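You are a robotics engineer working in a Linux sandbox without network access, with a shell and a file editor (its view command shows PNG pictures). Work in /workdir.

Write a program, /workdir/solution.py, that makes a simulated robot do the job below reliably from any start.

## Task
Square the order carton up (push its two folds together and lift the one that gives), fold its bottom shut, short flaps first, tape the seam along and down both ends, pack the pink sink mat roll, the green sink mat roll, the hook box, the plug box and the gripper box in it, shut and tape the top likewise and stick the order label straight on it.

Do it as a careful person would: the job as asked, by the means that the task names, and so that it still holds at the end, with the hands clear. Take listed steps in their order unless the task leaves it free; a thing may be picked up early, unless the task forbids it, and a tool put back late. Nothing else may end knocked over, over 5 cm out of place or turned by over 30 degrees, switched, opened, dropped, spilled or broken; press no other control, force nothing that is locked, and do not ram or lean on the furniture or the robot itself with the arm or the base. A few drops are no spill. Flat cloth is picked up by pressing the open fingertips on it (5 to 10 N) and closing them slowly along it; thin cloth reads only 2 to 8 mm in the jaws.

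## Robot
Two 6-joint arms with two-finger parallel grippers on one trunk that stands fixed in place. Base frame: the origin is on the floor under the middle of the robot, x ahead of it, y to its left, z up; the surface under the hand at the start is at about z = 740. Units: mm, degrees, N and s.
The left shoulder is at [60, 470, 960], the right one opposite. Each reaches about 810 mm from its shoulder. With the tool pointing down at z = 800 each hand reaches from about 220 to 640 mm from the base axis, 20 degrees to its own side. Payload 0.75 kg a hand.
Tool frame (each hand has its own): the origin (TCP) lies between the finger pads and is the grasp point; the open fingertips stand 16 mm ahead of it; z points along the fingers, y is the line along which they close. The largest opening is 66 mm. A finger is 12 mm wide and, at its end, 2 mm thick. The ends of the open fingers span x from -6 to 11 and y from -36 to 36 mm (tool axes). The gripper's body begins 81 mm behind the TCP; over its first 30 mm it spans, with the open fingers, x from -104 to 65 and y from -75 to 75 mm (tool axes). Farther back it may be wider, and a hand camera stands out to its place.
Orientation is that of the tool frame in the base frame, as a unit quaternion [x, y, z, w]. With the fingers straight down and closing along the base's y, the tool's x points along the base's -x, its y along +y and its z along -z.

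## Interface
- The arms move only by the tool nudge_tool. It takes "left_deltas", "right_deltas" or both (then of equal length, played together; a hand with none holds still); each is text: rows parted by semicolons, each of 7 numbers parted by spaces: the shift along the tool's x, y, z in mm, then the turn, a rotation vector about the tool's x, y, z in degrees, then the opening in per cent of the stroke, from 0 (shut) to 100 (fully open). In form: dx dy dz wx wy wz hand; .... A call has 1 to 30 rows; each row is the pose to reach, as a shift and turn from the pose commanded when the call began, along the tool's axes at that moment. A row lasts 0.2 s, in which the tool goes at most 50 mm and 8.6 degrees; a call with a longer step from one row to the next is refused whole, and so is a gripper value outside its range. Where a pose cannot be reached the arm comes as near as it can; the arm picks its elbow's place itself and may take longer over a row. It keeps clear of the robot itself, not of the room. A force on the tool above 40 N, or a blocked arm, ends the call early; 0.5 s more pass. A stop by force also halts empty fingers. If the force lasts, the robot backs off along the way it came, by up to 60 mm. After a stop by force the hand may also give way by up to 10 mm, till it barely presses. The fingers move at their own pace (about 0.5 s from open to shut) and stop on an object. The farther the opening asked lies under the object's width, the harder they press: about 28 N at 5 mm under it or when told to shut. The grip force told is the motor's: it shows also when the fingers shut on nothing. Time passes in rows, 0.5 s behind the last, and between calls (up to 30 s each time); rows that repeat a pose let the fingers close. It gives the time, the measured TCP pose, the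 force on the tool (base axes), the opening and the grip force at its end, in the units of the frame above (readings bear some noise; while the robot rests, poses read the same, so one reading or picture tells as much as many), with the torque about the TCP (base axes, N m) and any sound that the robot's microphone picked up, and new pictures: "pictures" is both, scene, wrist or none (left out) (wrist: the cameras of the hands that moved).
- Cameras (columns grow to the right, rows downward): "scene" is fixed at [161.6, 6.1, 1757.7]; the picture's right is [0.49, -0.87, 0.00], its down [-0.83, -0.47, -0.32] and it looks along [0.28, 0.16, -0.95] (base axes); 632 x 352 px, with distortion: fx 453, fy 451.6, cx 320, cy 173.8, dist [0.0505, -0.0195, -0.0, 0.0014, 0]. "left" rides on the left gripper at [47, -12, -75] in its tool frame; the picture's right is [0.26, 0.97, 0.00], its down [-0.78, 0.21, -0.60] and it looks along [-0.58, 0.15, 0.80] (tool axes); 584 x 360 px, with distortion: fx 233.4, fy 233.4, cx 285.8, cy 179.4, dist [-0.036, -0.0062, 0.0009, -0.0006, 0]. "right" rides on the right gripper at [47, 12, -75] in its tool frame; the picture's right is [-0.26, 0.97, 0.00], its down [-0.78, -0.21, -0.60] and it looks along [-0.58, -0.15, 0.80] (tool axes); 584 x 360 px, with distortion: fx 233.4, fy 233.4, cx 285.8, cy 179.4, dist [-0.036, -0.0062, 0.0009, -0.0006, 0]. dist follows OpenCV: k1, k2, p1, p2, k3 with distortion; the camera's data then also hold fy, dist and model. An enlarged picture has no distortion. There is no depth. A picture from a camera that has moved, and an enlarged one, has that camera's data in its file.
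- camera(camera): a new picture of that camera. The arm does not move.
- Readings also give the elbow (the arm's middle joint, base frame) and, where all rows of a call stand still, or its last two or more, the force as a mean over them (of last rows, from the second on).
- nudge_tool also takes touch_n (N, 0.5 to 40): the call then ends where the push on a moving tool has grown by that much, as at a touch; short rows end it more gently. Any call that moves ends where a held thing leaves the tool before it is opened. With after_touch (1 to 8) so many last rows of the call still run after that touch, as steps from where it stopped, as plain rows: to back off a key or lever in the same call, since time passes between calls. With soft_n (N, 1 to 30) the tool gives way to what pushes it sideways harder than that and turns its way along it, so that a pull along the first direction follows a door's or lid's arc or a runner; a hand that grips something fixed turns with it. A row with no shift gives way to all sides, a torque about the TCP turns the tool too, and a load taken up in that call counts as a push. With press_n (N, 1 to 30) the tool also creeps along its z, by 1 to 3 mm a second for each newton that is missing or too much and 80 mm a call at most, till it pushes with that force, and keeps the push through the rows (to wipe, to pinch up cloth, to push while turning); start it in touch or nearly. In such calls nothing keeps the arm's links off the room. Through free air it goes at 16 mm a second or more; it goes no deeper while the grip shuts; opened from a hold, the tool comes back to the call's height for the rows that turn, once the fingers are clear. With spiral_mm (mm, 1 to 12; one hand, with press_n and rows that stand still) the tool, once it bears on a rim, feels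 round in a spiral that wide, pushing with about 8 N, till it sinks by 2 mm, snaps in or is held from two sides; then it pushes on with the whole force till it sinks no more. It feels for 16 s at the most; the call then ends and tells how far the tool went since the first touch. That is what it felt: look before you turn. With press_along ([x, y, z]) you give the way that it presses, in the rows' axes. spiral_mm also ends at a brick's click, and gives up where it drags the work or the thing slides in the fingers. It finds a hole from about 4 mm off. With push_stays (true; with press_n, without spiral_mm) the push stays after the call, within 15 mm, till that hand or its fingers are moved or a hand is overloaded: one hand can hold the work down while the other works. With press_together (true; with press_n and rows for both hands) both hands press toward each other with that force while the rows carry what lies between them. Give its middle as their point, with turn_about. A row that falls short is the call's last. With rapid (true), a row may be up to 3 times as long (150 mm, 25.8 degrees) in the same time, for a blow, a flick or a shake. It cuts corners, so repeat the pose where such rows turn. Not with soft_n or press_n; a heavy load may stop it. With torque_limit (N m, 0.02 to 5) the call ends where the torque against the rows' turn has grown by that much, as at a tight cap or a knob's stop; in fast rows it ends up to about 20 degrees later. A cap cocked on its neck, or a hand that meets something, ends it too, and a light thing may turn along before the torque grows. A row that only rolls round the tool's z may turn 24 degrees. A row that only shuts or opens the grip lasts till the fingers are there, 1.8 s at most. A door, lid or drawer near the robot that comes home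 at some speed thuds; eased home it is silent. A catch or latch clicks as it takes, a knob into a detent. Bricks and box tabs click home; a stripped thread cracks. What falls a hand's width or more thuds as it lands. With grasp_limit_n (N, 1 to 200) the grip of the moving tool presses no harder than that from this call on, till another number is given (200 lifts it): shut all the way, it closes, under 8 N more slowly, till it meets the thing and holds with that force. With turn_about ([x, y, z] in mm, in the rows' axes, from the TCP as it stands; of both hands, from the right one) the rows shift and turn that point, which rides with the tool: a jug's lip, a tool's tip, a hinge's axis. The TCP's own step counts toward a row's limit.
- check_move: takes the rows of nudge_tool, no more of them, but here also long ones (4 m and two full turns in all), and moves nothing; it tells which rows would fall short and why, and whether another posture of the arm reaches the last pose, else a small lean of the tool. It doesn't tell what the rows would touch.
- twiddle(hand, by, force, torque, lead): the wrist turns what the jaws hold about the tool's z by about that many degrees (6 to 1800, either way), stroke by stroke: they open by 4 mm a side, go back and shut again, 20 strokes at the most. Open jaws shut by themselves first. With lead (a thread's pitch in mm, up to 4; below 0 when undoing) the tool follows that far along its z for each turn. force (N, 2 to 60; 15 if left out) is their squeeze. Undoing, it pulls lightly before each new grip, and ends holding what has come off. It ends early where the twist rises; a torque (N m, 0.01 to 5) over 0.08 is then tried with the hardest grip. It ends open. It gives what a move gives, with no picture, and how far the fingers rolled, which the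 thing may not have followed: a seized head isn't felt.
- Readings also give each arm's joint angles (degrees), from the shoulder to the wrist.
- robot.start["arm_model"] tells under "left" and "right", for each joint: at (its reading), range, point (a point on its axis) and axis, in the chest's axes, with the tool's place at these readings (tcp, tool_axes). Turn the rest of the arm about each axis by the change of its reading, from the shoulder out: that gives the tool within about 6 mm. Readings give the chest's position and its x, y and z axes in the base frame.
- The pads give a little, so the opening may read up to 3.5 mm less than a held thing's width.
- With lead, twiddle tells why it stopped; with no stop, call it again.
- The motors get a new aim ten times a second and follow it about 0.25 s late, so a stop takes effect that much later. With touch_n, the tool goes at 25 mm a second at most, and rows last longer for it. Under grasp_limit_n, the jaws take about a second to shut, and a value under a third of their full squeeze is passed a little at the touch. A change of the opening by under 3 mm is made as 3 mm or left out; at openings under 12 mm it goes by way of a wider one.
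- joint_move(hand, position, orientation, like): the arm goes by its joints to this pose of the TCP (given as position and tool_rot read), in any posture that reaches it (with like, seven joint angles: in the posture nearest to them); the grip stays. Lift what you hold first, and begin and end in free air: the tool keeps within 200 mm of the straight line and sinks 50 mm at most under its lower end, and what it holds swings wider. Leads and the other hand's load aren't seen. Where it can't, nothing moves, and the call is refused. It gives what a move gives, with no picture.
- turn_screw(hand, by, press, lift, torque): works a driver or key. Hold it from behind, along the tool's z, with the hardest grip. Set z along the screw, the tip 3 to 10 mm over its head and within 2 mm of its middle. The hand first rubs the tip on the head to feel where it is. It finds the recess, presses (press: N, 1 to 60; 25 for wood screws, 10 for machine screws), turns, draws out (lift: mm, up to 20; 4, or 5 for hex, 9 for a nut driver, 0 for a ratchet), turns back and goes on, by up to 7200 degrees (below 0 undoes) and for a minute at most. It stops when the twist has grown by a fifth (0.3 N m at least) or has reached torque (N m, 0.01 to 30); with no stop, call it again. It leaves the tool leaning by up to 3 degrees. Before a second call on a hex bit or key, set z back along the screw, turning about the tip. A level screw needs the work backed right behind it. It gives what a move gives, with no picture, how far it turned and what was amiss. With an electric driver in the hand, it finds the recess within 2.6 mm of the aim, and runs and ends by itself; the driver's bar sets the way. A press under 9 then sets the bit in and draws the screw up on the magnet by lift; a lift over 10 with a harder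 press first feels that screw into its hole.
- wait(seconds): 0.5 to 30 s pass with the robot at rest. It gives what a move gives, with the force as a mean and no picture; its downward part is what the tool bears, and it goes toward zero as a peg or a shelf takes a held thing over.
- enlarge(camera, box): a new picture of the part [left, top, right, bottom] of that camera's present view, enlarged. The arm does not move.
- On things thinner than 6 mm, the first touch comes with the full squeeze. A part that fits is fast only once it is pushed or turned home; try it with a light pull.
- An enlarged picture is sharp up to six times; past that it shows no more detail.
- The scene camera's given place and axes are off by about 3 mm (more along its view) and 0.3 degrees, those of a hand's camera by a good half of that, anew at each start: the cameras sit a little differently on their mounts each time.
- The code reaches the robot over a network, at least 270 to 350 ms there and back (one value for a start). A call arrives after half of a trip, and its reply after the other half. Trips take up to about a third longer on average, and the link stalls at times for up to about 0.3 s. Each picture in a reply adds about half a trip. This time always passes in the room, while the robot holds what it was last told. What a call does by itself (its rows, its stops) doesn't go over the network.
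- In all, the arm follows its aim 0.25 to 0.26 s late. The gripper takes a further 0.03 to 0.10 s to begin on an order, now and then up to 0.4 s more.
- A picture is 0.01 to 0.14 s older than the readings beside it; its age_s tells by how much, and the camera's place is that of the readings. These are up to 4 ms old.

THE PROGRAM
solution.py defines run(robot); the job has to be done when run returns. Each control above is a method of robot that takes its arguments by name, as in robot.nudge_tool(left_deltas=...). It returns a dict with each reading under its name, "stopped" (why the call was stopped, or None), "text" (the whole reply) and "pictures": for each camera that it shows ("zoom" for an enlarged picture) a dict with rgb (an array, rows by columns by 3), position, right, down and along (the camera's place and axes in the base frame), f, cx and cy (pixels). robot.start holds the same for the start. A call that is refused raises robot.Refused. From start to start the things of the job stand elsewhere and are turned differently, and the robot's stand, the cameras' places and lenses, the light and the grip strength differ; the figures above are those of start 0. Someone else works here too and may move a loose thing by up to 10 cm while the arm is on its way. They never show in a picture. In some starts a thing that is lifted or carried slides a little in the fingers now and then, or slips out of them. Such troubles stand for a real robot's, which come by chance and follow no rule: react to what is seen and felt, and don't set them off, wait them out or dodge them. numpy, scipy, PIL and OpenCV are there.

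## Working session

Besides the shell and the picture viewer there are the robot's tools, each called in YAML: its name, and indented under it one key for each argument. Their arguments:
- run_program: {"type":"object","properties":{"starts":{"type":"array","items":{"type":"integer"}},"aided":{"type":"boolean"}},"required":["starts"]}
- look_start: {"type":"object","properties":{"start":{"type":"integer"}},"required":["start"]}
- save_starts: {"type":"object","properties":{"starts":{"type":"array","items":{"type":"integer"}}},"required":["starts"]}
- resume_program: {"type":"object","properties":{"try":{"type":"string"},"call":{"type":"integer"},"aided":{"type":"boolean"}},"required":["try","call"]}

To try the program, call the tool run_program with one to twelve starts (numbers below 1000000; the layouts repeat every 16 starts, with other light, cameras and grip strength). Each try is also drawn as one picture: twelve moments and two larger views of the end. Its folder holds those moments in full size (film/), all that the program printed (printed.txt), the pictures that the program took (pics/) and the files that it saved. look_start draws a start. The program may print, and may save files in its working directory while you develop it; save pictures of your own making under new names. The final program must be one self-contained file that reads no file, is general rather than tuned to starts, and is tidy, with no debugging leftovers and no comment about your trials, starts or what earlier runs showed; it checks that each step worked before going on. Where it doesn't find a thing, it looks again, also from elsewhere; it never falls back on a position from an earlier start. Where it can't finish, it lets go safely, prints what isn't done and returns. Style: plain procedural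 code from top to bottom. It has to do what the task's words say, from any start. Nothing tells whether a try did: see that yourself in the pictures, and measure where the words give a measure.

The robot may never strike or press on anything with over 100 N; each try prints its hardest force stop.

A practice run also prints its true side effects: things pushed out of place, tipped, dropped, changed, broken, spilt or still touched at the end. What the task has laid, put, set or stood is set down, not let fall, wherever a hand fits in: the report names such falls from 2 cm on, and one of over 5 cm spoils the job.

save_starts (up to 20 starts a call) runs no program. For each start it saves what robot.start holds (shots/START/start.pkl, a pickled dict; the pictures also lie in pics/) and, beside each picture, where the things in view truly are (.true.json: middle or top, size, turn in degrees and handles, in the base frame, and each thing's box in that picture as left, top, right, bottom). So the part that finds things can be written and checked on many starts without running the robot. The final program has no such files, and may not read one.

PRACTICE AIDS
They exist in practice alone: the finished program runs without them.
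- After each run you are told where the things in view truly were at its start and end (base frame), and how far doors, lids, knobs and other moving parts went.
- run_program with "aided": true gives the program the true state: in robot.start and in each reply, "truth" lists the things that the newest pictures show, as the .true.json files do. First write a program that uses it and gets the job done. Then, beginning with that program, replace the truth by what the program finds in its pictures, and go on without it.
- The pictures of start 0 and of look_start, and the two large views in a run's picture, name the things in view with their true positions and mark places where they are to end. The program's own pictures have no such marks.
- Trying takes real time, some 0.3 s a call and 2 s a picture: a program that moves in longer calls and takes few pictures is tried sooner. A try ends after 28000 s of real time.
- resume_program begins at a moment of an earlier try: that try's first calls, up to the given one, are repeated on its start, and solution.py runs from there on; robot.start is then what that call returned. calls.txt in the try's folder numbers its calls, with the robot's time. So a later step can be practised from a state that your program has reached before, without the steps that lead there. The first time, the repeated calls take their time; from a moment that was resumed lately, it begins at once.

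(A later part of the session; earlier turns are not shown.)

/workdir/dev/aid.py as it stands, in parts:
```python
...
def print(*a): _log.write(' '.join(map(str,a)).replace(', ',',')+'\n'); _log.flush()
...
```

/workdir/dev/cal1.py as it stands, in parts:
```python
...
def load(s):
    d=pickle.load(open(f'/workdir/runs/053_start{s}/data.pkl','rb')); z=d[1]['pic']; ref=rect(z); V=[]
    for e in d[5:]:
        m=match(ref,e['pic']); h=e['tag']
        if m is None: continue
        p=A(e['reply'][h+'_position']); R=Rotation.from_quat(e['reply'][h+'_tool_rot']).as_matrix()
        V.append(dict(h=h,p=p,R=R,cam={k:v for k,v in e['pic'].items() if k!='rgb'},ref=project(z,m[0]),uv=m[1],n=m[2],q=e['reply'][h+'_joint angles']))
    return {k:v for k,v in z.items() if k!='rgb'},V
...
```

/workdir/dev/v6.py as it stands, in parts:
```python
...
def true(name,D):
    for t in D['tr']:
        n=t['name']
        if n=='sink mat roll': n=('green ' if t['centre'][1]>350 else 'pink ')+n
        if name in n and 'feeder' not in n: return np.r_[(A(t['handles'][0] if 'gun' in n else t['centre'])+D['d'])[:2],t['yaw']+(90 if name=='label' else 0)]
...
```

```bash
cd /workdir; cat dev/aid.py; cat c.sh last.sh dry.sh; cat dev/dry.py; cat dev/off.py dev/v7.py; for f in e33 e34 e35 e36; do echo "--- $f"; cat dev/$f.py; done
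```

```text
import pickle,base64,zlib
_log=open('log.txt','w')
def print(*a): _log.write(' '.join(map(str,a)).replace(', ',',')+'\n'); _log.flush()
def f1(v): return np.round(A(v),1).tolist()
def i0(v): return np.round(v).astype(int).tolist()
class Proxy:
    def __init__(s,r): s.r=r; s.truth=r.start.get('truth',[]); s.fresh=False
    def __getattr__(s,k):
        f=getattr(s.r,k)
        if k in('start','Refused'): return f
        def call(**a):
            o=f(**a); s.fresh=bool(o.get('truth'))
            if s.fresh: s.truth=o['truth']
            if k=='nudge_tool':
                x=[l for l in o['text'].split('\n') if l.strip() and not l.startswith(('left_','right_','time_s','chest','truth','done','ran all','right joints','left joints','stops so'))]
                if x: print('   >>',' | '.join(x)[:200])
            return o
        return call
def ck(name):
    wait(0.5)
    d={k:v for k,v in S.items() if k not in('robot','reply')}; d['time']=S['reply']['time_s']
    d['lens']={**d['lens'],'rgb':np.zeros(d['lens']['rgb'].shape,np.uint8)}
    pickle.dump(d,open(f'ck_{name}.pkl','wb'))
def resume(robot):
    S.update(pickle.loads(zlib.decompress(base64.b64decode(CK)))); S['robot']=Proxy(robot); S['reply']=robot.start; S.setdefault('heard',[])
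def snap(P=(420,0,830),w=230): return picture('scene',A(P),w)
def hcam(h): return picture(h)
def hzoom(h,P,w):
    p0,R=pose(h); s=SIDE[h]
    c=project(dict(position=p0+R@A(47,-12*s,-75),right=R@unit([0.26*s,0.97,0]),down=R@unit([-.78,.21*s,-.6]),along=R@unit([-.58,.15*s,.8]),f=233.4,cx=285.8,cy=179.4),P)
    try: return S['robot'].enlarge(camera=h,box=[int(max(0,c[0]-w)),int(max(0,c[1]-w*.6)),int(min(584,c[0]+w)),int(min(360,c[1]+w*.6))])['pictures']['zoom']
    except S['robot'].Refused as e: print(e)
def truth(): return {t['name'].replace('order carton ',''):t for t in S['robot'].truth}
def short(k): return {'left bottom flap':'LB','right bottom flap':'RB','front bottom flap':'FB','back bottom flap':'BB','left top flap':'LT','right top flap':'RT','front top flap':'FT','back top flap':'BT','left wall':'sh','right wall':'sh'}.get(k)
def told():
    Tt=truth()
    s=' '.join(f"{k}={v:.0f}" for k,v in sorted({short(k):t['now'] for k,t in Tt.items() if short(k) and 'now' in t}.items()) if abs(v)>2.5)
    if 'back wall' in Tt and 'sh=' not in s: s+=f" sh={180-Tt['back wall']['now']:.0f}"
    if 'inside' in Tt: s+=f" in{i0(Tt['inside']['top'])},{Tt['inside']['yaw']:.0f}"
    return s
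def T(tag,*more,pic=False,hands=HANDS):
    if tag in('calib','recognise','lay out','note'): return print(tag,*more)
    if pic: snap()
    s=' '.join(map(str,(tag,*more)))+f" t={S['reply'].get('time_s'):.0f}"
    for h in ([hands] if isinstance(hands,str) else hands):
        s+=f" |{h[0]} p{i0(pose(h)[0])} m{i0(miss(h))} u{i0(S['push'][h][:3])} F{i0(force(h))} w{width(h):.0f}"
    print(s,'|| '+told() if S['robot'].fresh else '')
_looks=[]
def LOOK(model,guess,spread,cams,x,found):
    print('  look',model.__name__,i0(guess),'->',f1(x[:4]),i0(x[4:]),i0(found),'||',told())
    _looks.append(dict(model=model.__name__,upright=S.get('upright'),guess=A(guess),spread=spread,x=x,truth=S['robot'].truth,cams=[{**c,'rgb':np.clip(c['rgb'],0,255).astype(np.uint8)} for c in cams]))
    pickle.dump(_looks,open('looks.pkl','wb'))
def flaps(*a): pass
def GUN():
    g=truth().get('red tape gun'); p,R=pose('right')
    if not g: return 'nogun'
    return f"handle{f1(R.T@(A(g['handles'][0])-p))} centre{f1(R.T@(A(g['centre'])-p))}"
#!/bin/bash
cd /workdir; cat $(for f in $(cat dev/parts) aid $1; do echo dev/$f.py; done) > solution.py
if [ -n "$2" ]; then python3 - $2 $3 >> solution.py <<'P'
import sys,glob,pickle,base64,zlib
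D=glob.glob(f'runs/{sys.argv[1]}*')[0]
f=glob.glob(f'{D}/**/ck_{sys.argv[2]}.pkl',recursive=True)[0]
b=open(f,'rb').read(); t=pickle.loads(b)['time']
c=min((abs(float(l.split()[1])-t),int(l.split()[0])) for l in open(D+'/calls.txt') if 'wait' in l)
print('CK=%r'%base64.b64encode(zlib.compress(b)).decode())
print(D,'call',c[1],file=sys.stderr)
P
fi
#!/bin/bash
# print the log of the newest run and make a montage of its pictures
cd /workdir; D=$(ls -dt runs/* | head -1); echo $D; cut -c1-${W:-260} $(find $D -name log.txt) | tail -n ${N:-200}
F=$(ls $D/pics/*.png | grep -v '/000_' | grep -E "${G:-zoom}" | tail -n ${1:-12})
[ -n "$F" ] && python3 mont.py pics/m.png ${C:-3} ${SC:-0.8} $F
#!/bin/bash
# ./dry.sh files... <<< code
cd /tmp; python3 -c "
import sys
for f in open('/workdir/dev/parts').read().split()+['aid']+sys.argv[1:]+['dry']: exec(compile(open('/workdir/dev/'+f+'.py').read().replace(\"print('REACH'\",\"(0\"),f,'exec'))
exec(sys.stdin.read())" "$@"
"""dry run: exec this after core+aid+steps; fake robot that follows exactly and reports clearances"""
import itertools,sys,builtins
from scipy.spatial import cKDTree
print=builtins.print
def boxpts(lo,hi,step=10):
    g=[np.linspace(l,h,max(2,int(np.ceil((h-l)/step))+1)) for l,h in zip(lo,hi)]
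    P=np.array(list(itertools.product(*g))); on=((P==lo)|(P==hi)).any(1); return P[on]
_pc={}
def parts(h,g):
    if (h,g) in _pc: return _pc[h,g]
    s=SIDE[h]; w=33*g/100; out={}; F=[]
    for z in np.arange(16,-74,-6.):
        t=min(1,(16-z)/66); x0,x1=-6-24*t,11+19*t; th=2+30*t
        for x in np.linspace(x0,x1,5):
            for y in (0,th/2,th): F.append((x,w+y,z))
    F=np.array(F); out['f']=np.vstack([F,F*[1,-1,1]])
    out['rail']=boxpts((-25,-76,-105),(25,76,-73))
    out['d405']=np.vstack([boxpts((-104,-22,-140),(-60,22,-90)),boxpts((-60,-15,-135),(-25,15,-105))])
    out['cam']=boxpts((25,-12*s-12,-100),(68,-12*s+12,-72))
    out['body']=boxpts((-35,-35,-235),(35,35,-105),14)
    _pc[h,g]=out; return out
_fa=boxpts((-22,-25,-300),(22,25,0),16)
HELD={}
def cloud(h,p,R,g=0):
    out={k:v@R.T+p for k,v in {**parts(h,g),**HELD.get(h,{})}.items()}
    q,ax,pt=arm(h,p,R); out['arm']=_fa@frame(ax[3],Z+.01*X).T+pt[3]
    return out
def boxdist(P,c,M,half):
    d=np.abs((P-c)@M)-half; return (np.linalg.norm(np.maximum(d,0),axis=1)+np.minimum(d.max(1),0)).min()
def panels(C,ang,M=np.eye(3)):
    out={}
    for k,n,dist,half,dz,a in (('near',X,122,81,0,ang[0]),('far',-X,122,81,0,ang[1]),('left',-Y,86.5,121,4,ang[2]),('right',Y,86.5,121,4,ang[3])):
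        n=M@n; H=C-n*dist+dz*Z; t=np.cross(Z,n)
        if a is not None:
            d=sin(a)*n+cos(a)*Z
            out[k+'F']=(H+43*d,np.column_stack([d,t,np.cross(d,t)]),A(43,half,2))
        out[k+'W']=(H-50*Z,np.column_stack([Z,t,n]),A(50,half+4,2))
    return out
ROOM={'table':(A(600,0,690),np.eye(3),A(335,600,50)),'plat':(A(0,0,700),np.eye(3),A(185,600,133)),'leaf':(A(734,-20,872),turn(Y,36),A(3,210,165))}
DRY={'C':A(400,0,923),'ang':[0,0,-50,-50],'lim':12}
def gaps(poses,moved=HANDS,fingers=False):
    cl={h:cloud(h,*v) for h,v in poses.items()}; res={}
    B={**ROOM,**(panels(DRY['C'],DRY['ang']) if DRY['ang'] else {}),**DRY.get('more',{})}
    for h in moved:
        if h not in cl: continue
        for k,P in cl[h].items():
            for b,bx in B.items():
                if k=='f' and not fingers and b not in ROOM: continue
                res[f'{h[0]}.{k}-{b}']=boxdist(P,*bx)
    if len(cl)==2:
        for k,P in cl['left'].items():
            Tr=cKDTree(P)
            for j,Q in cl['right'].items(): res[f'l.{k}-r.{j}']=Tr.query(Q,distance_upper_bound=60)[0].min()-8
    return res
def limits(h,p,R):
    q=arm(h,p,R)[0]; return f"{h[0]}:{reach(h,p,R):.0f}{np.round(q[3:]).astype(int).tolist()}".replace(' ','')
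def check(tag,fingers=False,**poses):
    r=gaps(poses,fingers=fingers)
    print(tag,*[limits(h,*v[:2]) for h,v in poses.items()],*[f'{n}={d:.0f}' for n,d in sorted(r.items(),key=lambda x:x[1])[:5] if d<DRY['lim']+10])
def _reply():
    r={'stopped':None,'time_s':0,'text':''}
    for h in HANDS:
        p,R=S['told'][h]; r.update({h+'_position':p,h+'_tool_rot':Rotation.from_matrix(R).as_quat(),h+'_force':np.zeros(3),h+'_gripper_width':.66*S['opening'][h]})
    S['reply']=r
def lead(*a): return np.zeros(6)
def send(rows,options):
    worst={}; top={h:0 for h in rows}; qs={h:[] for h in rows}
    for k in range(len(next(iter(rows.values())))):
        for h in rows:
            S['told'][h],S['opening'][h]=rows[h][k][:2],rows[h][k][2]; top[h]=max(top[h],reach(h,*S['told'][h])); qs[h].append(arm(h,*S['told'][h])[0][3:])
        for n,d in gaps({h:(*S['told'][h],S['opening'][h]) for h in HANDS},rows).items(): worst[n]=min(worst.get(n,99),d)
    f=sys._getframe(1)
    while f.f_code.co_name in('move','go','grip'): f=f.f_back
    print(f'{f.f_code.co_name}:{f.f_lineno}',*[f"{h[0]}:{top[h]:.0f}{np.round(np.abs(qs[h]).max(0)).astype(int).tolist()}".replace(' ','')+('!!' if top[h]>592 or np.abs(qs[h]).max()>170 else '') for h in rows],*[f'{n}={d:.0f}' for n,d in sorted(worst.items(),key=lambda x:x[1])[:4] if d<DRY['lim']])
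    _reply()
def dry(left,right,**k):
    DRY.update(k); S['shoulder']={h:A(60,470*SIDE[h],960) for h in HANDS}
    S['aim']={'left':left[:2],'right':right[:2]}; S['told']=dict(S['aim']); S['opening']={'left':left[2],'right':right[2]}
    for key in ('heading','trim','push'): S[key]={h:np.zeros(6) for h in HANDS}
    S['loads']={h:{} for h in HANDS}; _reply()
def T(*a,**k): pass
def ck(*a): pass
def snap(*a,**k): pass
def wait(*a): pass
def hcam(*a): pass
def hzoom(*a): pass
def box(zh=None): return DRY['C'].copy(),X,Y
def flaps(*a): DRY['ang']=list(a)
S['shoulder']={h:A(60,470*SIDE[h],960) for h in HANDS}; S['errors']={'scene':np.zeros(6),'left':np.zeros(12),'right':np.zeros(12)}

def GL(*a,**k): pass
def gunparts():
    th=np.radians(np.arange(0,360,15)); P=[]
    for w in (-25,0,25):
        P+=[(-105+54*np.cos(a),60+54*np.sin(a),w) for a in th]
    roll=A(P); handle=boxpts((-290,22,-20),(-170,44,20)); plate=A([(u,v,-29) for u in range(-180,0,10) for v in (np.interp(u,[-180,-60,0],[15,-3,-6]),np.interp(u,[-180,-105,-12,0],[45,70,24,5]))])
    f=lambda P:(P-A(-188,33,-4))*[-1,1,-1]
    return dict(roll=f(roll),handle=f(handle),plate=f(plate))
def measure(model,guess,*a,**k): S['carton']=A(guess); return A(guess)
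def LOOK(*a): pass
GOODS={'rolls':(A(440,350,760),np.eye(3),A(120,65,20)),'boxes':(A(440,-235,757),np.eye(3),A(150,40,18)),'gun':(A(460,-380,770),np.eye(3),A(160,70,30)),'feeder':(A(640,330,777),np.eye(3),A(75,60,38))}
def hover(name,hand,over):
    p=DRY['things'][name]; go(hand,*swing(hand,over(p))); return p
DRY['things']={'tape gun':A(492,-345,0)}
import pickle,sys,os,glob,json,time
os.chdir('/tmp')
for f in ('core','see','carton'): exec(compile(open(f'/workdir/dev/{f}.py').read(),f,'exec'))
np.set_printoptions(precision=2,suppress=True,linewidth=200)
S['shoulder']={h:A(60,470*SIDE[h],960) for h in HANDS}
S['errors']={'scene':np.zeros(6),'left':np.zeros(12),'right':np.zeros(12)}
def fake(**p):
    r=S.setdefault('reply',{})
    for h,v in p.items(): r.update({h+'_position':v[0],h+'_tool_rot':Rotation.from_matrix(v[1]).as_quat(),h+'_gripper_width':66})
def draw(cam,solids,sc=1,col=(0,255,0),im=None):
    if im is None: im=cv2.resize(cam['rgb'],None,fx=sc,fy=sc,interpolation=cv2.INTER_CUBIC)
    for u in outline(cam,solids,edge_points(solids,8))[1]: cv2.circle(im,tuple(int(v) for v in ((u+.5)*sc-.5)*16),12,col,-1,cv2.LINE_AA,4)
    return im
def show(ims,cols=3,name='m'):
    H=max(i.shape[0] for i in ims); W=max(i.shape[1] for i in ims); out=np.zeros((H*-(-len(ims)//cols),W*cols,3),np.uint8)
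    for k,i in enumerate(ims): out[k//cols*H:k//cols*H+i.shape[0],k%cols*W:k%cols*W+i.shape[1]]=i
    cv2.imwrite(f'/workdir/pics/{name}.png',out[...,::-1])
exec(open('/workdir/dev/off.py').read()); exec(open('/workdir/dev/things.py').read()); exec(open('/workdir/dev/tape.py').read())
import glob
cams,(p,R),tr=pickle.load(open(glob.glob('/workdir/runs/061*/**/gun.pkl',recursive=True)[0],'rb'))
ims=[]
for cam in cams:
    seat,f=fit(lambda x:(tape_solids(x,p,R),[cam]),np.zeros(4),(3,3,3,6),TAPE,spacing=5); print(seat.round(1),f,gun_in_hand(seat)[0].round(1))
    im=np.clip(cam['rgb'],0,255).astype(np.uint8).copy(); m=TAPE(cam['rgb']); im[~m]=im[~m]//2+100
    so=tape_solids(seat,p,R); k,px,n=outline(cam,so,edge_points(so,5))
    for q in px: cv2.circle(im,tuple(q.round().astype(int)),1,(0,0,255),-1)
    ims.append(cv2.resize(im,(640,360)))
cv2.imwrite('/workdir/pics/m.png',np.hstack(ims)[...,::-1])
--- e33
def sh(): 
    t=truth(); return round(t['left wall']['now'],1) if 'left wall' in t else None
def run(robot):
    resume(robot); S['upright']=False
    first=True
    for ll,rl,h in ((20,5,0),(15,5,0),(24,5,0),(10,5,0),(5,5,0),(20,0,0),(20,10,0),(10,20,0),(15,20,2),(10,14,0),(10,26,2)):
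        wait(.5)
        if first: x,y,yaw,_=S['carton']; in0=A(truth()['inside']['top']); y0=y; x0=x; yaw0=yaw; iy=truth()['inside']['yaw']
        d=A(truth()['inside']['top'])-in0; x,y,yaw=x0+d[0],y0+d[1],yaw0+truth()['inside']['yaw']-iy
        M=turn(Z,yaw)
        def P(hand,lean,out,z):
            s=SIDE[hand]; R=M@turn(X,-s*lean)@frame(-Z,-s*Y)
            return tip(A(x,y,0)+M@A(0,s*(205+out),TABLE+z)-R@A(9,0,0),R,100)
        if first:
            move(step=45,left=swing('left',P('left',ll,10,130)),right=swing('right',P('right',rl,10,130))); first=False
        if abs(y-y0)>40: return
        move(left=[P('left',ll,10,25)],right=[P('right',rl,10,25)],fix=1)
        for k in HANDS: bear(k,3*Z)
        move(step=8,give=0,left=[P('left',ll,10,2)],right=[P('right',rl,10,2)],hold=1)
        corner=lambda k: pose(k)[0]+pose(k)[1]@A(9,0,16)
        zl,zr=corner('left')[2]-TABLE,corner('right')[2]-TABLE
        if h:
            bear('right'); go('right',P('right',rl,6,zr+h),step=5,fix=2)
        move(step=4,give=0,left=[P('left',ll,0,zl)],right=[P('right',rl,0,zr+h)])
        def squeeze(f,lift):
            way=unit(A(0,410,-6-lift)); bear('left',f*way+3*Z); bear('right',-f*way)
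            move(step=5,give=0,hold=2,left=[P('left',ll,0,zl)],right=[P('right',rl,0,zr+h+lift)])
        squeeze(6,0); s=f"l{ll} r{rl} h{h}: table {zl:.1f} {zr:.1f} touch {corner('left')[2]-TABLE-zl:.1f} {corner('right')[2]-TABLE-zr:.1f} D{norm(corner('left')-corner('right')):.1f}"
        for f in (7,10,13,16):
            squeeze(f,20); s+=f" |{f}:{force('left')[1]:.0f},{force('right')[1]:.0f} z{corner('right')[2]-TABLE-zr:.0f} D{norm(corner('left')-corner('right')):.0f} sh{sh()}"
            if sh() and sh()>4 or norm(corner('left')-corner('right'))<400: break
        print(s)
        squeeze(8,10); squeeze(6,0)
        for k in HANDS: bear(k)
        move(step=6,give=0,left=[P('left',ll,12,zl+3)],right=[P('right',rl,12,zr+h+3)])
--- e34
def run(robot):
    resume(robot)
    stand_up(); ck('d'); spread(); ck('e'); shut_short(); ck('f'); hold_short(); ck('g'); shut_long(); ck('h')
--- e35
def run(robot):
    resume(robot); S['seat']=np.zeros(4)
    tape(); snap(); ck('j'); put_gun_back(); snap(A(400,0,900),160); ck('k')
--- e36
def run(robot):
    resume(robot); C,e,t=place(); top=C+6*Z
    snap(A(560,-300,1000),150); print(GUN(),truth().get('red tape gun'))
    go('right', gun_pose(top + 140 * e - 200 * t + 40 * Z, gun_upright(5, e)), gun_pose(top + 140 * e + 30 * Z, gun_upright(5, e)), step=20, fix=1)
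    a=view('left'); print(GUN()); b=view('scene',top+140*e+100*Z,120); print(GUN()); hcam('right')
    pickle.dump(([a,b],pose('right'),truth()),open('gun.pkl','wb'))
```

```bash
cd /workdir; ls; ls runs | tail -12; cat runs/062*/printed.txt | cut -c1-330
```

```text
b.sh
c.sh
dev
dry.sh
last.sh
mont.py
pics
runs
shots
solution.py
start0
054_start5
054_start6
054_start7
054_start9
055_start1
056_start1
057_start1
058_start1
059_start1
060_start1
061_start1
062_start1
```

```bash
cd /workdir; cat $(find runs/062* -name log.txt) | cut -c1-250; cat runs/062*/printed.txt | cut -c1-400 | head -30; python3 - <<'P'
import json,glob
f=sorted(glob.glob('/workdir/shots/1/pics/*scene*.true.json'))[0]
d=json.load(open(f))
for t in (d if isinstance(d,list) else d.get('things',d)): print(str(t)[:260])
P
```

```text
note seat [-0.8,-2.0,0.1,1.5] 26.0 57.0 handle[42.8,-0.9,-8.9] centre[-50.0,15.8,-0.7]
roll 140 -38 0 [138,-1,-49] t=436 |r p[559,-26,1071] m[1,0,-11] u[-1,0,11] F[12,6,-6] w22 || BB=90 FB=90 LB=90 RB=90 sh=90 in[398,-14,921],176
roll 137 -38 3 [131,3,-36] t=437 |r p[552,-23,1084] m[-3,2,2] u[-1,-2,9] F[14,4,-5] w22 || BB=90 FB=90 LB=90 RB=90 sh=90 in[398,-14,921],176
roll 137 -38 4 [127,1,-39] t=438 |r p[551,-23,1080] m[-4,2,-2] u[-1,-4,11] F[12,5,-4] w22 || BB=90 FB=90 LB=90 RB=90 sh=90 in[398,-14,921],176
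roll 137 -38 5 [127,2,-39] t=439 |r p[550,-23,1080] m[-5,3,-2] u[-1,-6,13] F[4,0,-6] w22 || BB=90 FB=90 LB=90 RB=90 sh=90 in[398,-14,921],176
roll 137 -38 6 [124,4,-40] t=440 |r p[547,-20,1080] m[-7,5,-3] u[-2,-11,16] F[13,4,-5] w22 || BB=90 FB=90 LB=90 RB=90 sh=90 in[398,-14,921],176
   >> heard: rip
roll 136 -22 6 [115,0,-16] t=441 |r p[540,-23,1104] m[-14,2,5] u[-2,-12,11] F[7,1,-7] w23 || BB=90 FB=90 LB=90 RB=90 sh=90 in[398,-14,921],176
   >> heard: rip
roll 136 -8 6 [114,-1,-7] t=443 |r p[540,-24,1112] m[-14,1,0] u[-2,-12,11] F[6,0,-9] w23 || BB=90 FB=90 LB=90 RB=90 sh=90 in[398,-14,921],176
roll 140 0 0 [151,-18,5] t=444 |r p[560,-44,1126] m[3,-18,6] u[-5,6,5] F[-5,-4,-6] w22 || BB=90 FB=90 LB=90 RB=90 sh=90 in[398,-14,921],176
roll 138 14 0 [133,7,22] t=446 |r p[549,-19,1143] m[-7,6,8] u[2,0,-3] F[-3,-1,-6] w22 || BB=90 FB=90 LB=90 RB=90 sh=90 in[398,-14,921],176
roll 128 20 0 [132,-3,6] t=447 |r p[552,-27,1126] m[6,-2,-14] u[-4,2,11] F[12,5,-2] w22 || BB=90 FB=90 LB=90 RB=90 sh=90 in[398,-13,921],176
roll 112 18 0 [109,0,18] t=448 |r p[527,-22,1138] m[-2,2,0] u[-2,1,11] F[10,6,-3] w22 || BB=90 FB=90 LB=90 RB=90 sh=90 in[398,-13,921],176
roll 110 12 7 [111,1,17] t=450 |r p[543,-25,1135] m[-1,0,6] u[0,1,11] F[-6,-2,2] w22 || BB=90 FB=90 LB=90 RB=90 sh=90 in[398,-13,921],176
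   >> heard: rip
roll 94 12 7 [99,-2,17] t=451 |r p[533,-26,1135] m[5,-3,5] u[-5,4,11] F[8,3,5] w22 || BB=90 FB=90 LB=90 RB=90 sh=90 in[398,-13,921],176
   >> heard: rip
roll 76 12 7 [75,1,17] t=453 |r p[509,-21,1135] m[-1,1,5] u[-4,3,11] F[8,4,4] w22 || BB=90 FB=90 LB=90 RB=90 sh=90 in[398,-13,921],176
hold t=460 |l p[413,55,941] m[-3,-2,1] u[0,0,0] F[-4,4,11] w0 |r p[508,-21,1135] m[-2,1,5] u[-4,3,11] F[5,3,3] w22 || BB=90 FB=90 LB=90 RB=90 sh=90 in[398,-16,921],176
   >> heard: rip
roll 40 12 6 [41,1,17] t=462 |r p[475,-19,1135] m[1,0,5] u[-5,3,11] F[6,3,4] w22 || BB=90 FB=90 LB=90 RB=90 sh=90 in[398,-17,921],176
   >> heard: rip,rip
roll 0 12 6 [-3,0,16] t=464 |r p[416,-16,1137] m[-2,-1,4] u[-3,4,11] F[6,3,3] w22 || BB=90 FB=90 LB=90 RB=90 sh=90 in[398,-17,921],176
   >> heard: rip
roll -40 12 6 [-44,-1,16] t=467 |r p[343,-9,1137] m[-2,0,5] u[-1,4,11] F[5,3,2] w22 || BB=90 FB=90 LB=90 RB=90 sh=90 in[398,-17,921],176
   >> heard: rip
roll -80 12 6 [-81,1,15] t=469 |r p[256,0,1125] m[1,2,3] u[-2,3,11] F[4,5,2] w22 || BB=90 FB=90 LB=90 RB=90 sh=90 in[397,-17,921],176
   >> heard: rip,rip
roll -105 12 6 [-106,-2,12] t=472 |r p[195,1,1105] m[0,-1,1] u[-2,4,11] F[4,4,2] w22 || BB=90 FB=90 LB=90 RB=90 sh=90 in[397,-17,921],176
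roll -118 12 6 [-118,1,8] t=474 |r p[158,6,1083] m[2,0,-2] u[-4,4,11] F[1,0,6] w22 || BB=90 FB=90 LB=90 RB=90 sh=90 in[397,-17,921],176
roll -142 12 0 [-140,14,33] t=477 |r p[102,27,1068] m[-12,5,3] u[8,-1,8] F[0,-6,-4] w22 || BB=90 FB=90 LB=90 RB=90 sh=90 in[397,-17,921],176
   >> right hand out of reach,approached as far as the arm can: row 3 (row 3: joint 4 at its end (1 is at the shoulder); short by 3.0 mm and 3.0 degrees)
roll -144 -4 0 [-138,1,5] t=478 |r p[115,26,1053] m[15,-10,24] u[-7,9,-16] F[1,-5,-4] w22 || BB=90 FB=90 LB=90 RB=90 sh=90 in[397,-17,921],176
roll -135 -8 6 [-127,18,9] t=480 |r p[113,41,1039] m[3,5,13] u[-6,3,-24] F[-9,-4,2] w22 || BB=90 FB=90 LB=90 RB=90 sh=90 in[398,-18,921],176
roll -135 -18 6 [-131,23,1] t=481 |r p[110,40,1032] m[1,4,17] u[-4,-1,-25] F[-11,3,10] w22 || BB=90 FB=90 LB=90 RB=90 sh=90 in[399,-17,921],176
roll -135 -28 6 [-129,20,-15] t=482 |r p[113,39,1019] m[4,3,13] u[-3,-3,-25] F[-10,3,7] w23 || BB=90 FB=90 LB=90 RB=90 sh=90 in[408,-19,921],177
roll -135 -38 6 [-118,12,-30] t=484 |r p[125,35,1005] m[16,0,9] u[-2,-2,-25] F[-7,2,6] w24 || BB=90 FB=90 LB=90 RB=90 sh=90 in[419,-21,921],179
roll -150 -30 0 [-144,-1,-52] t=486 |r p[117,31,1005] m[15,-8,-9] u[-17,5,-16] F[0,1,-8] w23 || BB=90 FB=90 LB=90 RB=90 sh=90 in[419,-21,921],179
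roll -170 10 0 [-177,7,14] t=489 |r p[106,38,1091] m[-19,-9,0] u[2,14,-15] F[0,1,-8] w23 || BB=90 FB=90 LB=90 RB=90 sh=90 in[419,-21,921],179
roll -170 45 0 [-168,5,42] t=491 |r p[168,45,1147] m[-2,-3,-2] u[4,17,-13] F[0,0,-7] w23 || BB=90 FB=90 LB=90 RB=90 sh=90 in[419,-21,921],179
   >> heard: snap
roll -180 70 0 [-175,6,74] t=493 |r p[192,45,1188] m[0,-4,6] u[4,18,-17] F[-2,-5,-7] w23 || BB=90 FB=90 LB=90 RB=90 sh=90 in[419,-21,921],179
MISS right [-6. 21.  0. -5.  2. -4.] [ 4.  3. -3.] time_s: 502.5
left_position: [247.3,462.2,1111.2]
left_tool_rot: [-0.007,1.0,0.025,-0.001]
left_force: [1.7,-1.0,1.7]
left_wrist_torque: [-0.04,-0.09,0.02]
left_gripper_width: 65.9
left_finge
MISS right [-36. -27.  23.  -3.   1.  -3.] [ 3. -2. -5.] time_s: 513.5
left_position: [246.4,462.5,1110.4]
left_tool_rot: [-0.008,1.0,0.025,-0.002]
left_force: [1.4,-0.7,1.5]
left_wrist_torque: [-0.02,-0.02,0.02]
left_gripper_width: 65.9
left_finge
MISS right [-33. -31.  17.  -3.   1.  -2.] [ 5. -1. -4.] time_s: 515.2
left_position: [246.4,462.5,1110.3]
left_tool_rot: [-0.008,1.0,0.025,-0.002]
left_force: [1.4,-1.4,0.3]
left_wrist_torque: [0.0,-0.02,0.06]
left_gripper_width: 65.9
left_finger_
MISS right [-29. -24.  16.  -1.   1.  -1.] [ 6. -2. -5.] time_s: 516.2
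left_position: [246.3,462.6,1110.3]
left_tool_rot: [-0.008,1.0,0.025,-0.002]
left_force: [1.2,-0.9,1.3]
left_wrist_torque: [0.0,-0.04,0.05]
left_gripper_width: 65.9
left_finger_
gun down t=525 |l p[246,457,1110] m[-4,7,-10] u[0,0,0] F[2,0,1] w66 |r p[430,-346,762] m[26,34,-4] u[0,0,0] F[-8,-4,15] w22 || BB=90 sh=90 in[419,-21,921],179
MISS right [-13. -10.   9.   0.  -2.   1.] [-1.  1. -2.] time_s: 530.5
left_position: [245.8,463.2,1110.3]
left_tool_rot: [-0.008,1.0,0.026,-0.003]
left_force: [1.4,-0.4,0.4]
left_wrist_torque: [-0.02,0.01,0.07]
left_gripper_width: 65.9
left_finger
MISS right [-10.  20.  34.   0.   1.   0.] [ 4. -0.  2.] time_s: 533.0
left_position: [245.8,463.2,1110.3]
left_tool_rot: [-0.008,1.0,0.026,-0.003]
left_force: [0.4,-0.4,0.7]
left_wrist_torque: [0.0,-0.02,0.06]
left_gripper_width: 65.9
left_finger_
{'name': 'sink mat roll', 'centre': [464.0, 300.0, 760.0], 'size': [200.0, 40.0, 40.0], 'yaw': -169.0, 'tilt': 0, 'foot_top_z': [740.0, 780.0], 'box': [252, 98, 268, 138]}
{'name': 'order carton inside', 'top': [351.0, 92.0, 828.0], 'size': [228.0, 158.0], 'yaw': -93.0}
{'name': 'sink mat roll', 'centre': [426.0, 419.0, 760.0], 'size': [200.0, 40.0, 40.0], 'yaw': 2.0, 'tilt': 0, 'foot_top_z': [740.0, 780.0], 'box': [198, 103, 228, 177]}
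{'name': 'hook box', 'centre': [350.0, -241.0, 757.0], 'size': [80.0, 45.0, 35.0], 'yaw': -23.0, 'tilt': 0, 'foot_top_z': [740.0, 775.0], 'box': [439, 212, 462, 235]}
{'name': 'plug box', 'centre': [447.0, -239.0, 757.0], 'size': [50.0, 50.0, 35.0], 'yaw': -1.0, 'tilt': 0, 'foot_top_z': [740.0, 775.0]}
{'name': 'gripper box', 'centre': [533.0, -231.0, 755.0], 'size': [70.0, 40.0, 30.0], 'yaw': 5.0, 'tilt': 0, 'foot_top_z': [740.0, 770.0], 'box': [452, 135, 471, 159]}
{'name': 'order label', 'centre': [645.0, 316.0, 815.0], 'size': [76.0, 114.0, 0.0], 'yaw': -77.0, 'tilt': 0, 'foot_top_z': [814.0, 816.0], 'box': [251, 43, 281, 85]}
{'name': 'order carton back bottom flap', 'centre': [294.0, -75.0, 752.0], 'handles': [[258.0, -113.0, 752.0]], 'moves': 'turns', 'axis': [-0.04, -1.0, 0.0], 'pivot': [338.0, -77.0, 752.0], 'now': 0.0, 'shut_open': [90.0, 0.0], 'box': [340, 200, 436, 253]}
{'name': 'order carton back wall', 'centre': [388.0, -80.0, 752.0], 'moves': 'turns', 'axis': [-1.0, 0.04, 0.0], 'pivot': [383.0, -199.0, 750.0], 'now': 178.0, 'shut_open': [90.0, 0.0], 'box': [346, 162, 440, 221]}
{'name': 'order carton back top flap', 'centre': [482.0, -84.0, 752.0], 'handles': [[517.0, -85.0, 752.0]], 'moves': 'turns', 'axis': [0.04, 1.0, 0.0], 'pivot': [439.0, -82.0, 752.0], 'now': 0.0, 'shut_open': [90.0, 0.0], 'box': [356, 132, 435, 175]}
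{'name': 'order carton left bottom flap', 'centre': [308.0, 129.0, 749.0], 'handles': [[272.0, 104.0, 750.0]], 'moves': 'turns', 'axis': [-0.04, -1.0, 0.03], 'pivot': [351.0, 127.0, 749.0], 'now': 0.0, 'shut_open': [90.0, 0.0], 'box': [277, 192, 345, 229]}
{'name': 'order carton front bottom flap', 'centre': [302.0, 94.0, 742.0], 'handles': [[269.0, 135.0, 742.0]], 'moves': 'turns', 'axis': [0.04, 1.0, 0.0], 'pivot': [345.0, 92.0, 742.0], 'now': 0.0, 'shut_open': [90.0, 0.0], 'box': [276, 199, 364, 238]}
{'name': 'order carton left wall', 'centre': [397.0, 125.0, 749.0], 'moves': 'turns', 'axis': [-1.0, 0.04, 0.0], 'pivot': [394.0, 40.0, 750.0], 'now': 2.0, 'shut_open': [90.0, 0.0], 'box': [290, 149, 354, 198]}
{'name': 'order carton front top flap', 'centre': [490.0, 86.0, 742.0], 'handles': [[524.0, 84.0, 742.0]], 'moves': 'turns', 'axis': [-0.04, -1.0, 0.0], 'pivot': [446.0, 88.0, 742.0], 'now': 0.0, 'shut_open': [90.0, 0.0], 'box': [303, 120, 362, 163]}
{'name': 'order carton left top flap', 'centre': [487.0, 121.0, 749.0], 'handles': [[522.0, 120.0, 749.0]], 'moves': 'turns', 'axis': [0.04, 1.0, -0.03], 'pivot': [444.0, 123.0, 749.0], 'now': 0.0, 'shut_open': [90.0, 0.0], 'box': [293, 121, 360, 163]}
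{'name': 'red tape gun', 'centre': [454.0, -369.0, 769.0], 'size': [307.0, 125.0, 58.0], 'yaw': -5.0, 'tilt': 0, 'foot_top_z': [740.0, 798.0], 'handles': [[360.0, -378.0, 769.0]], 'box': [486, 133, 553, 216]}
```

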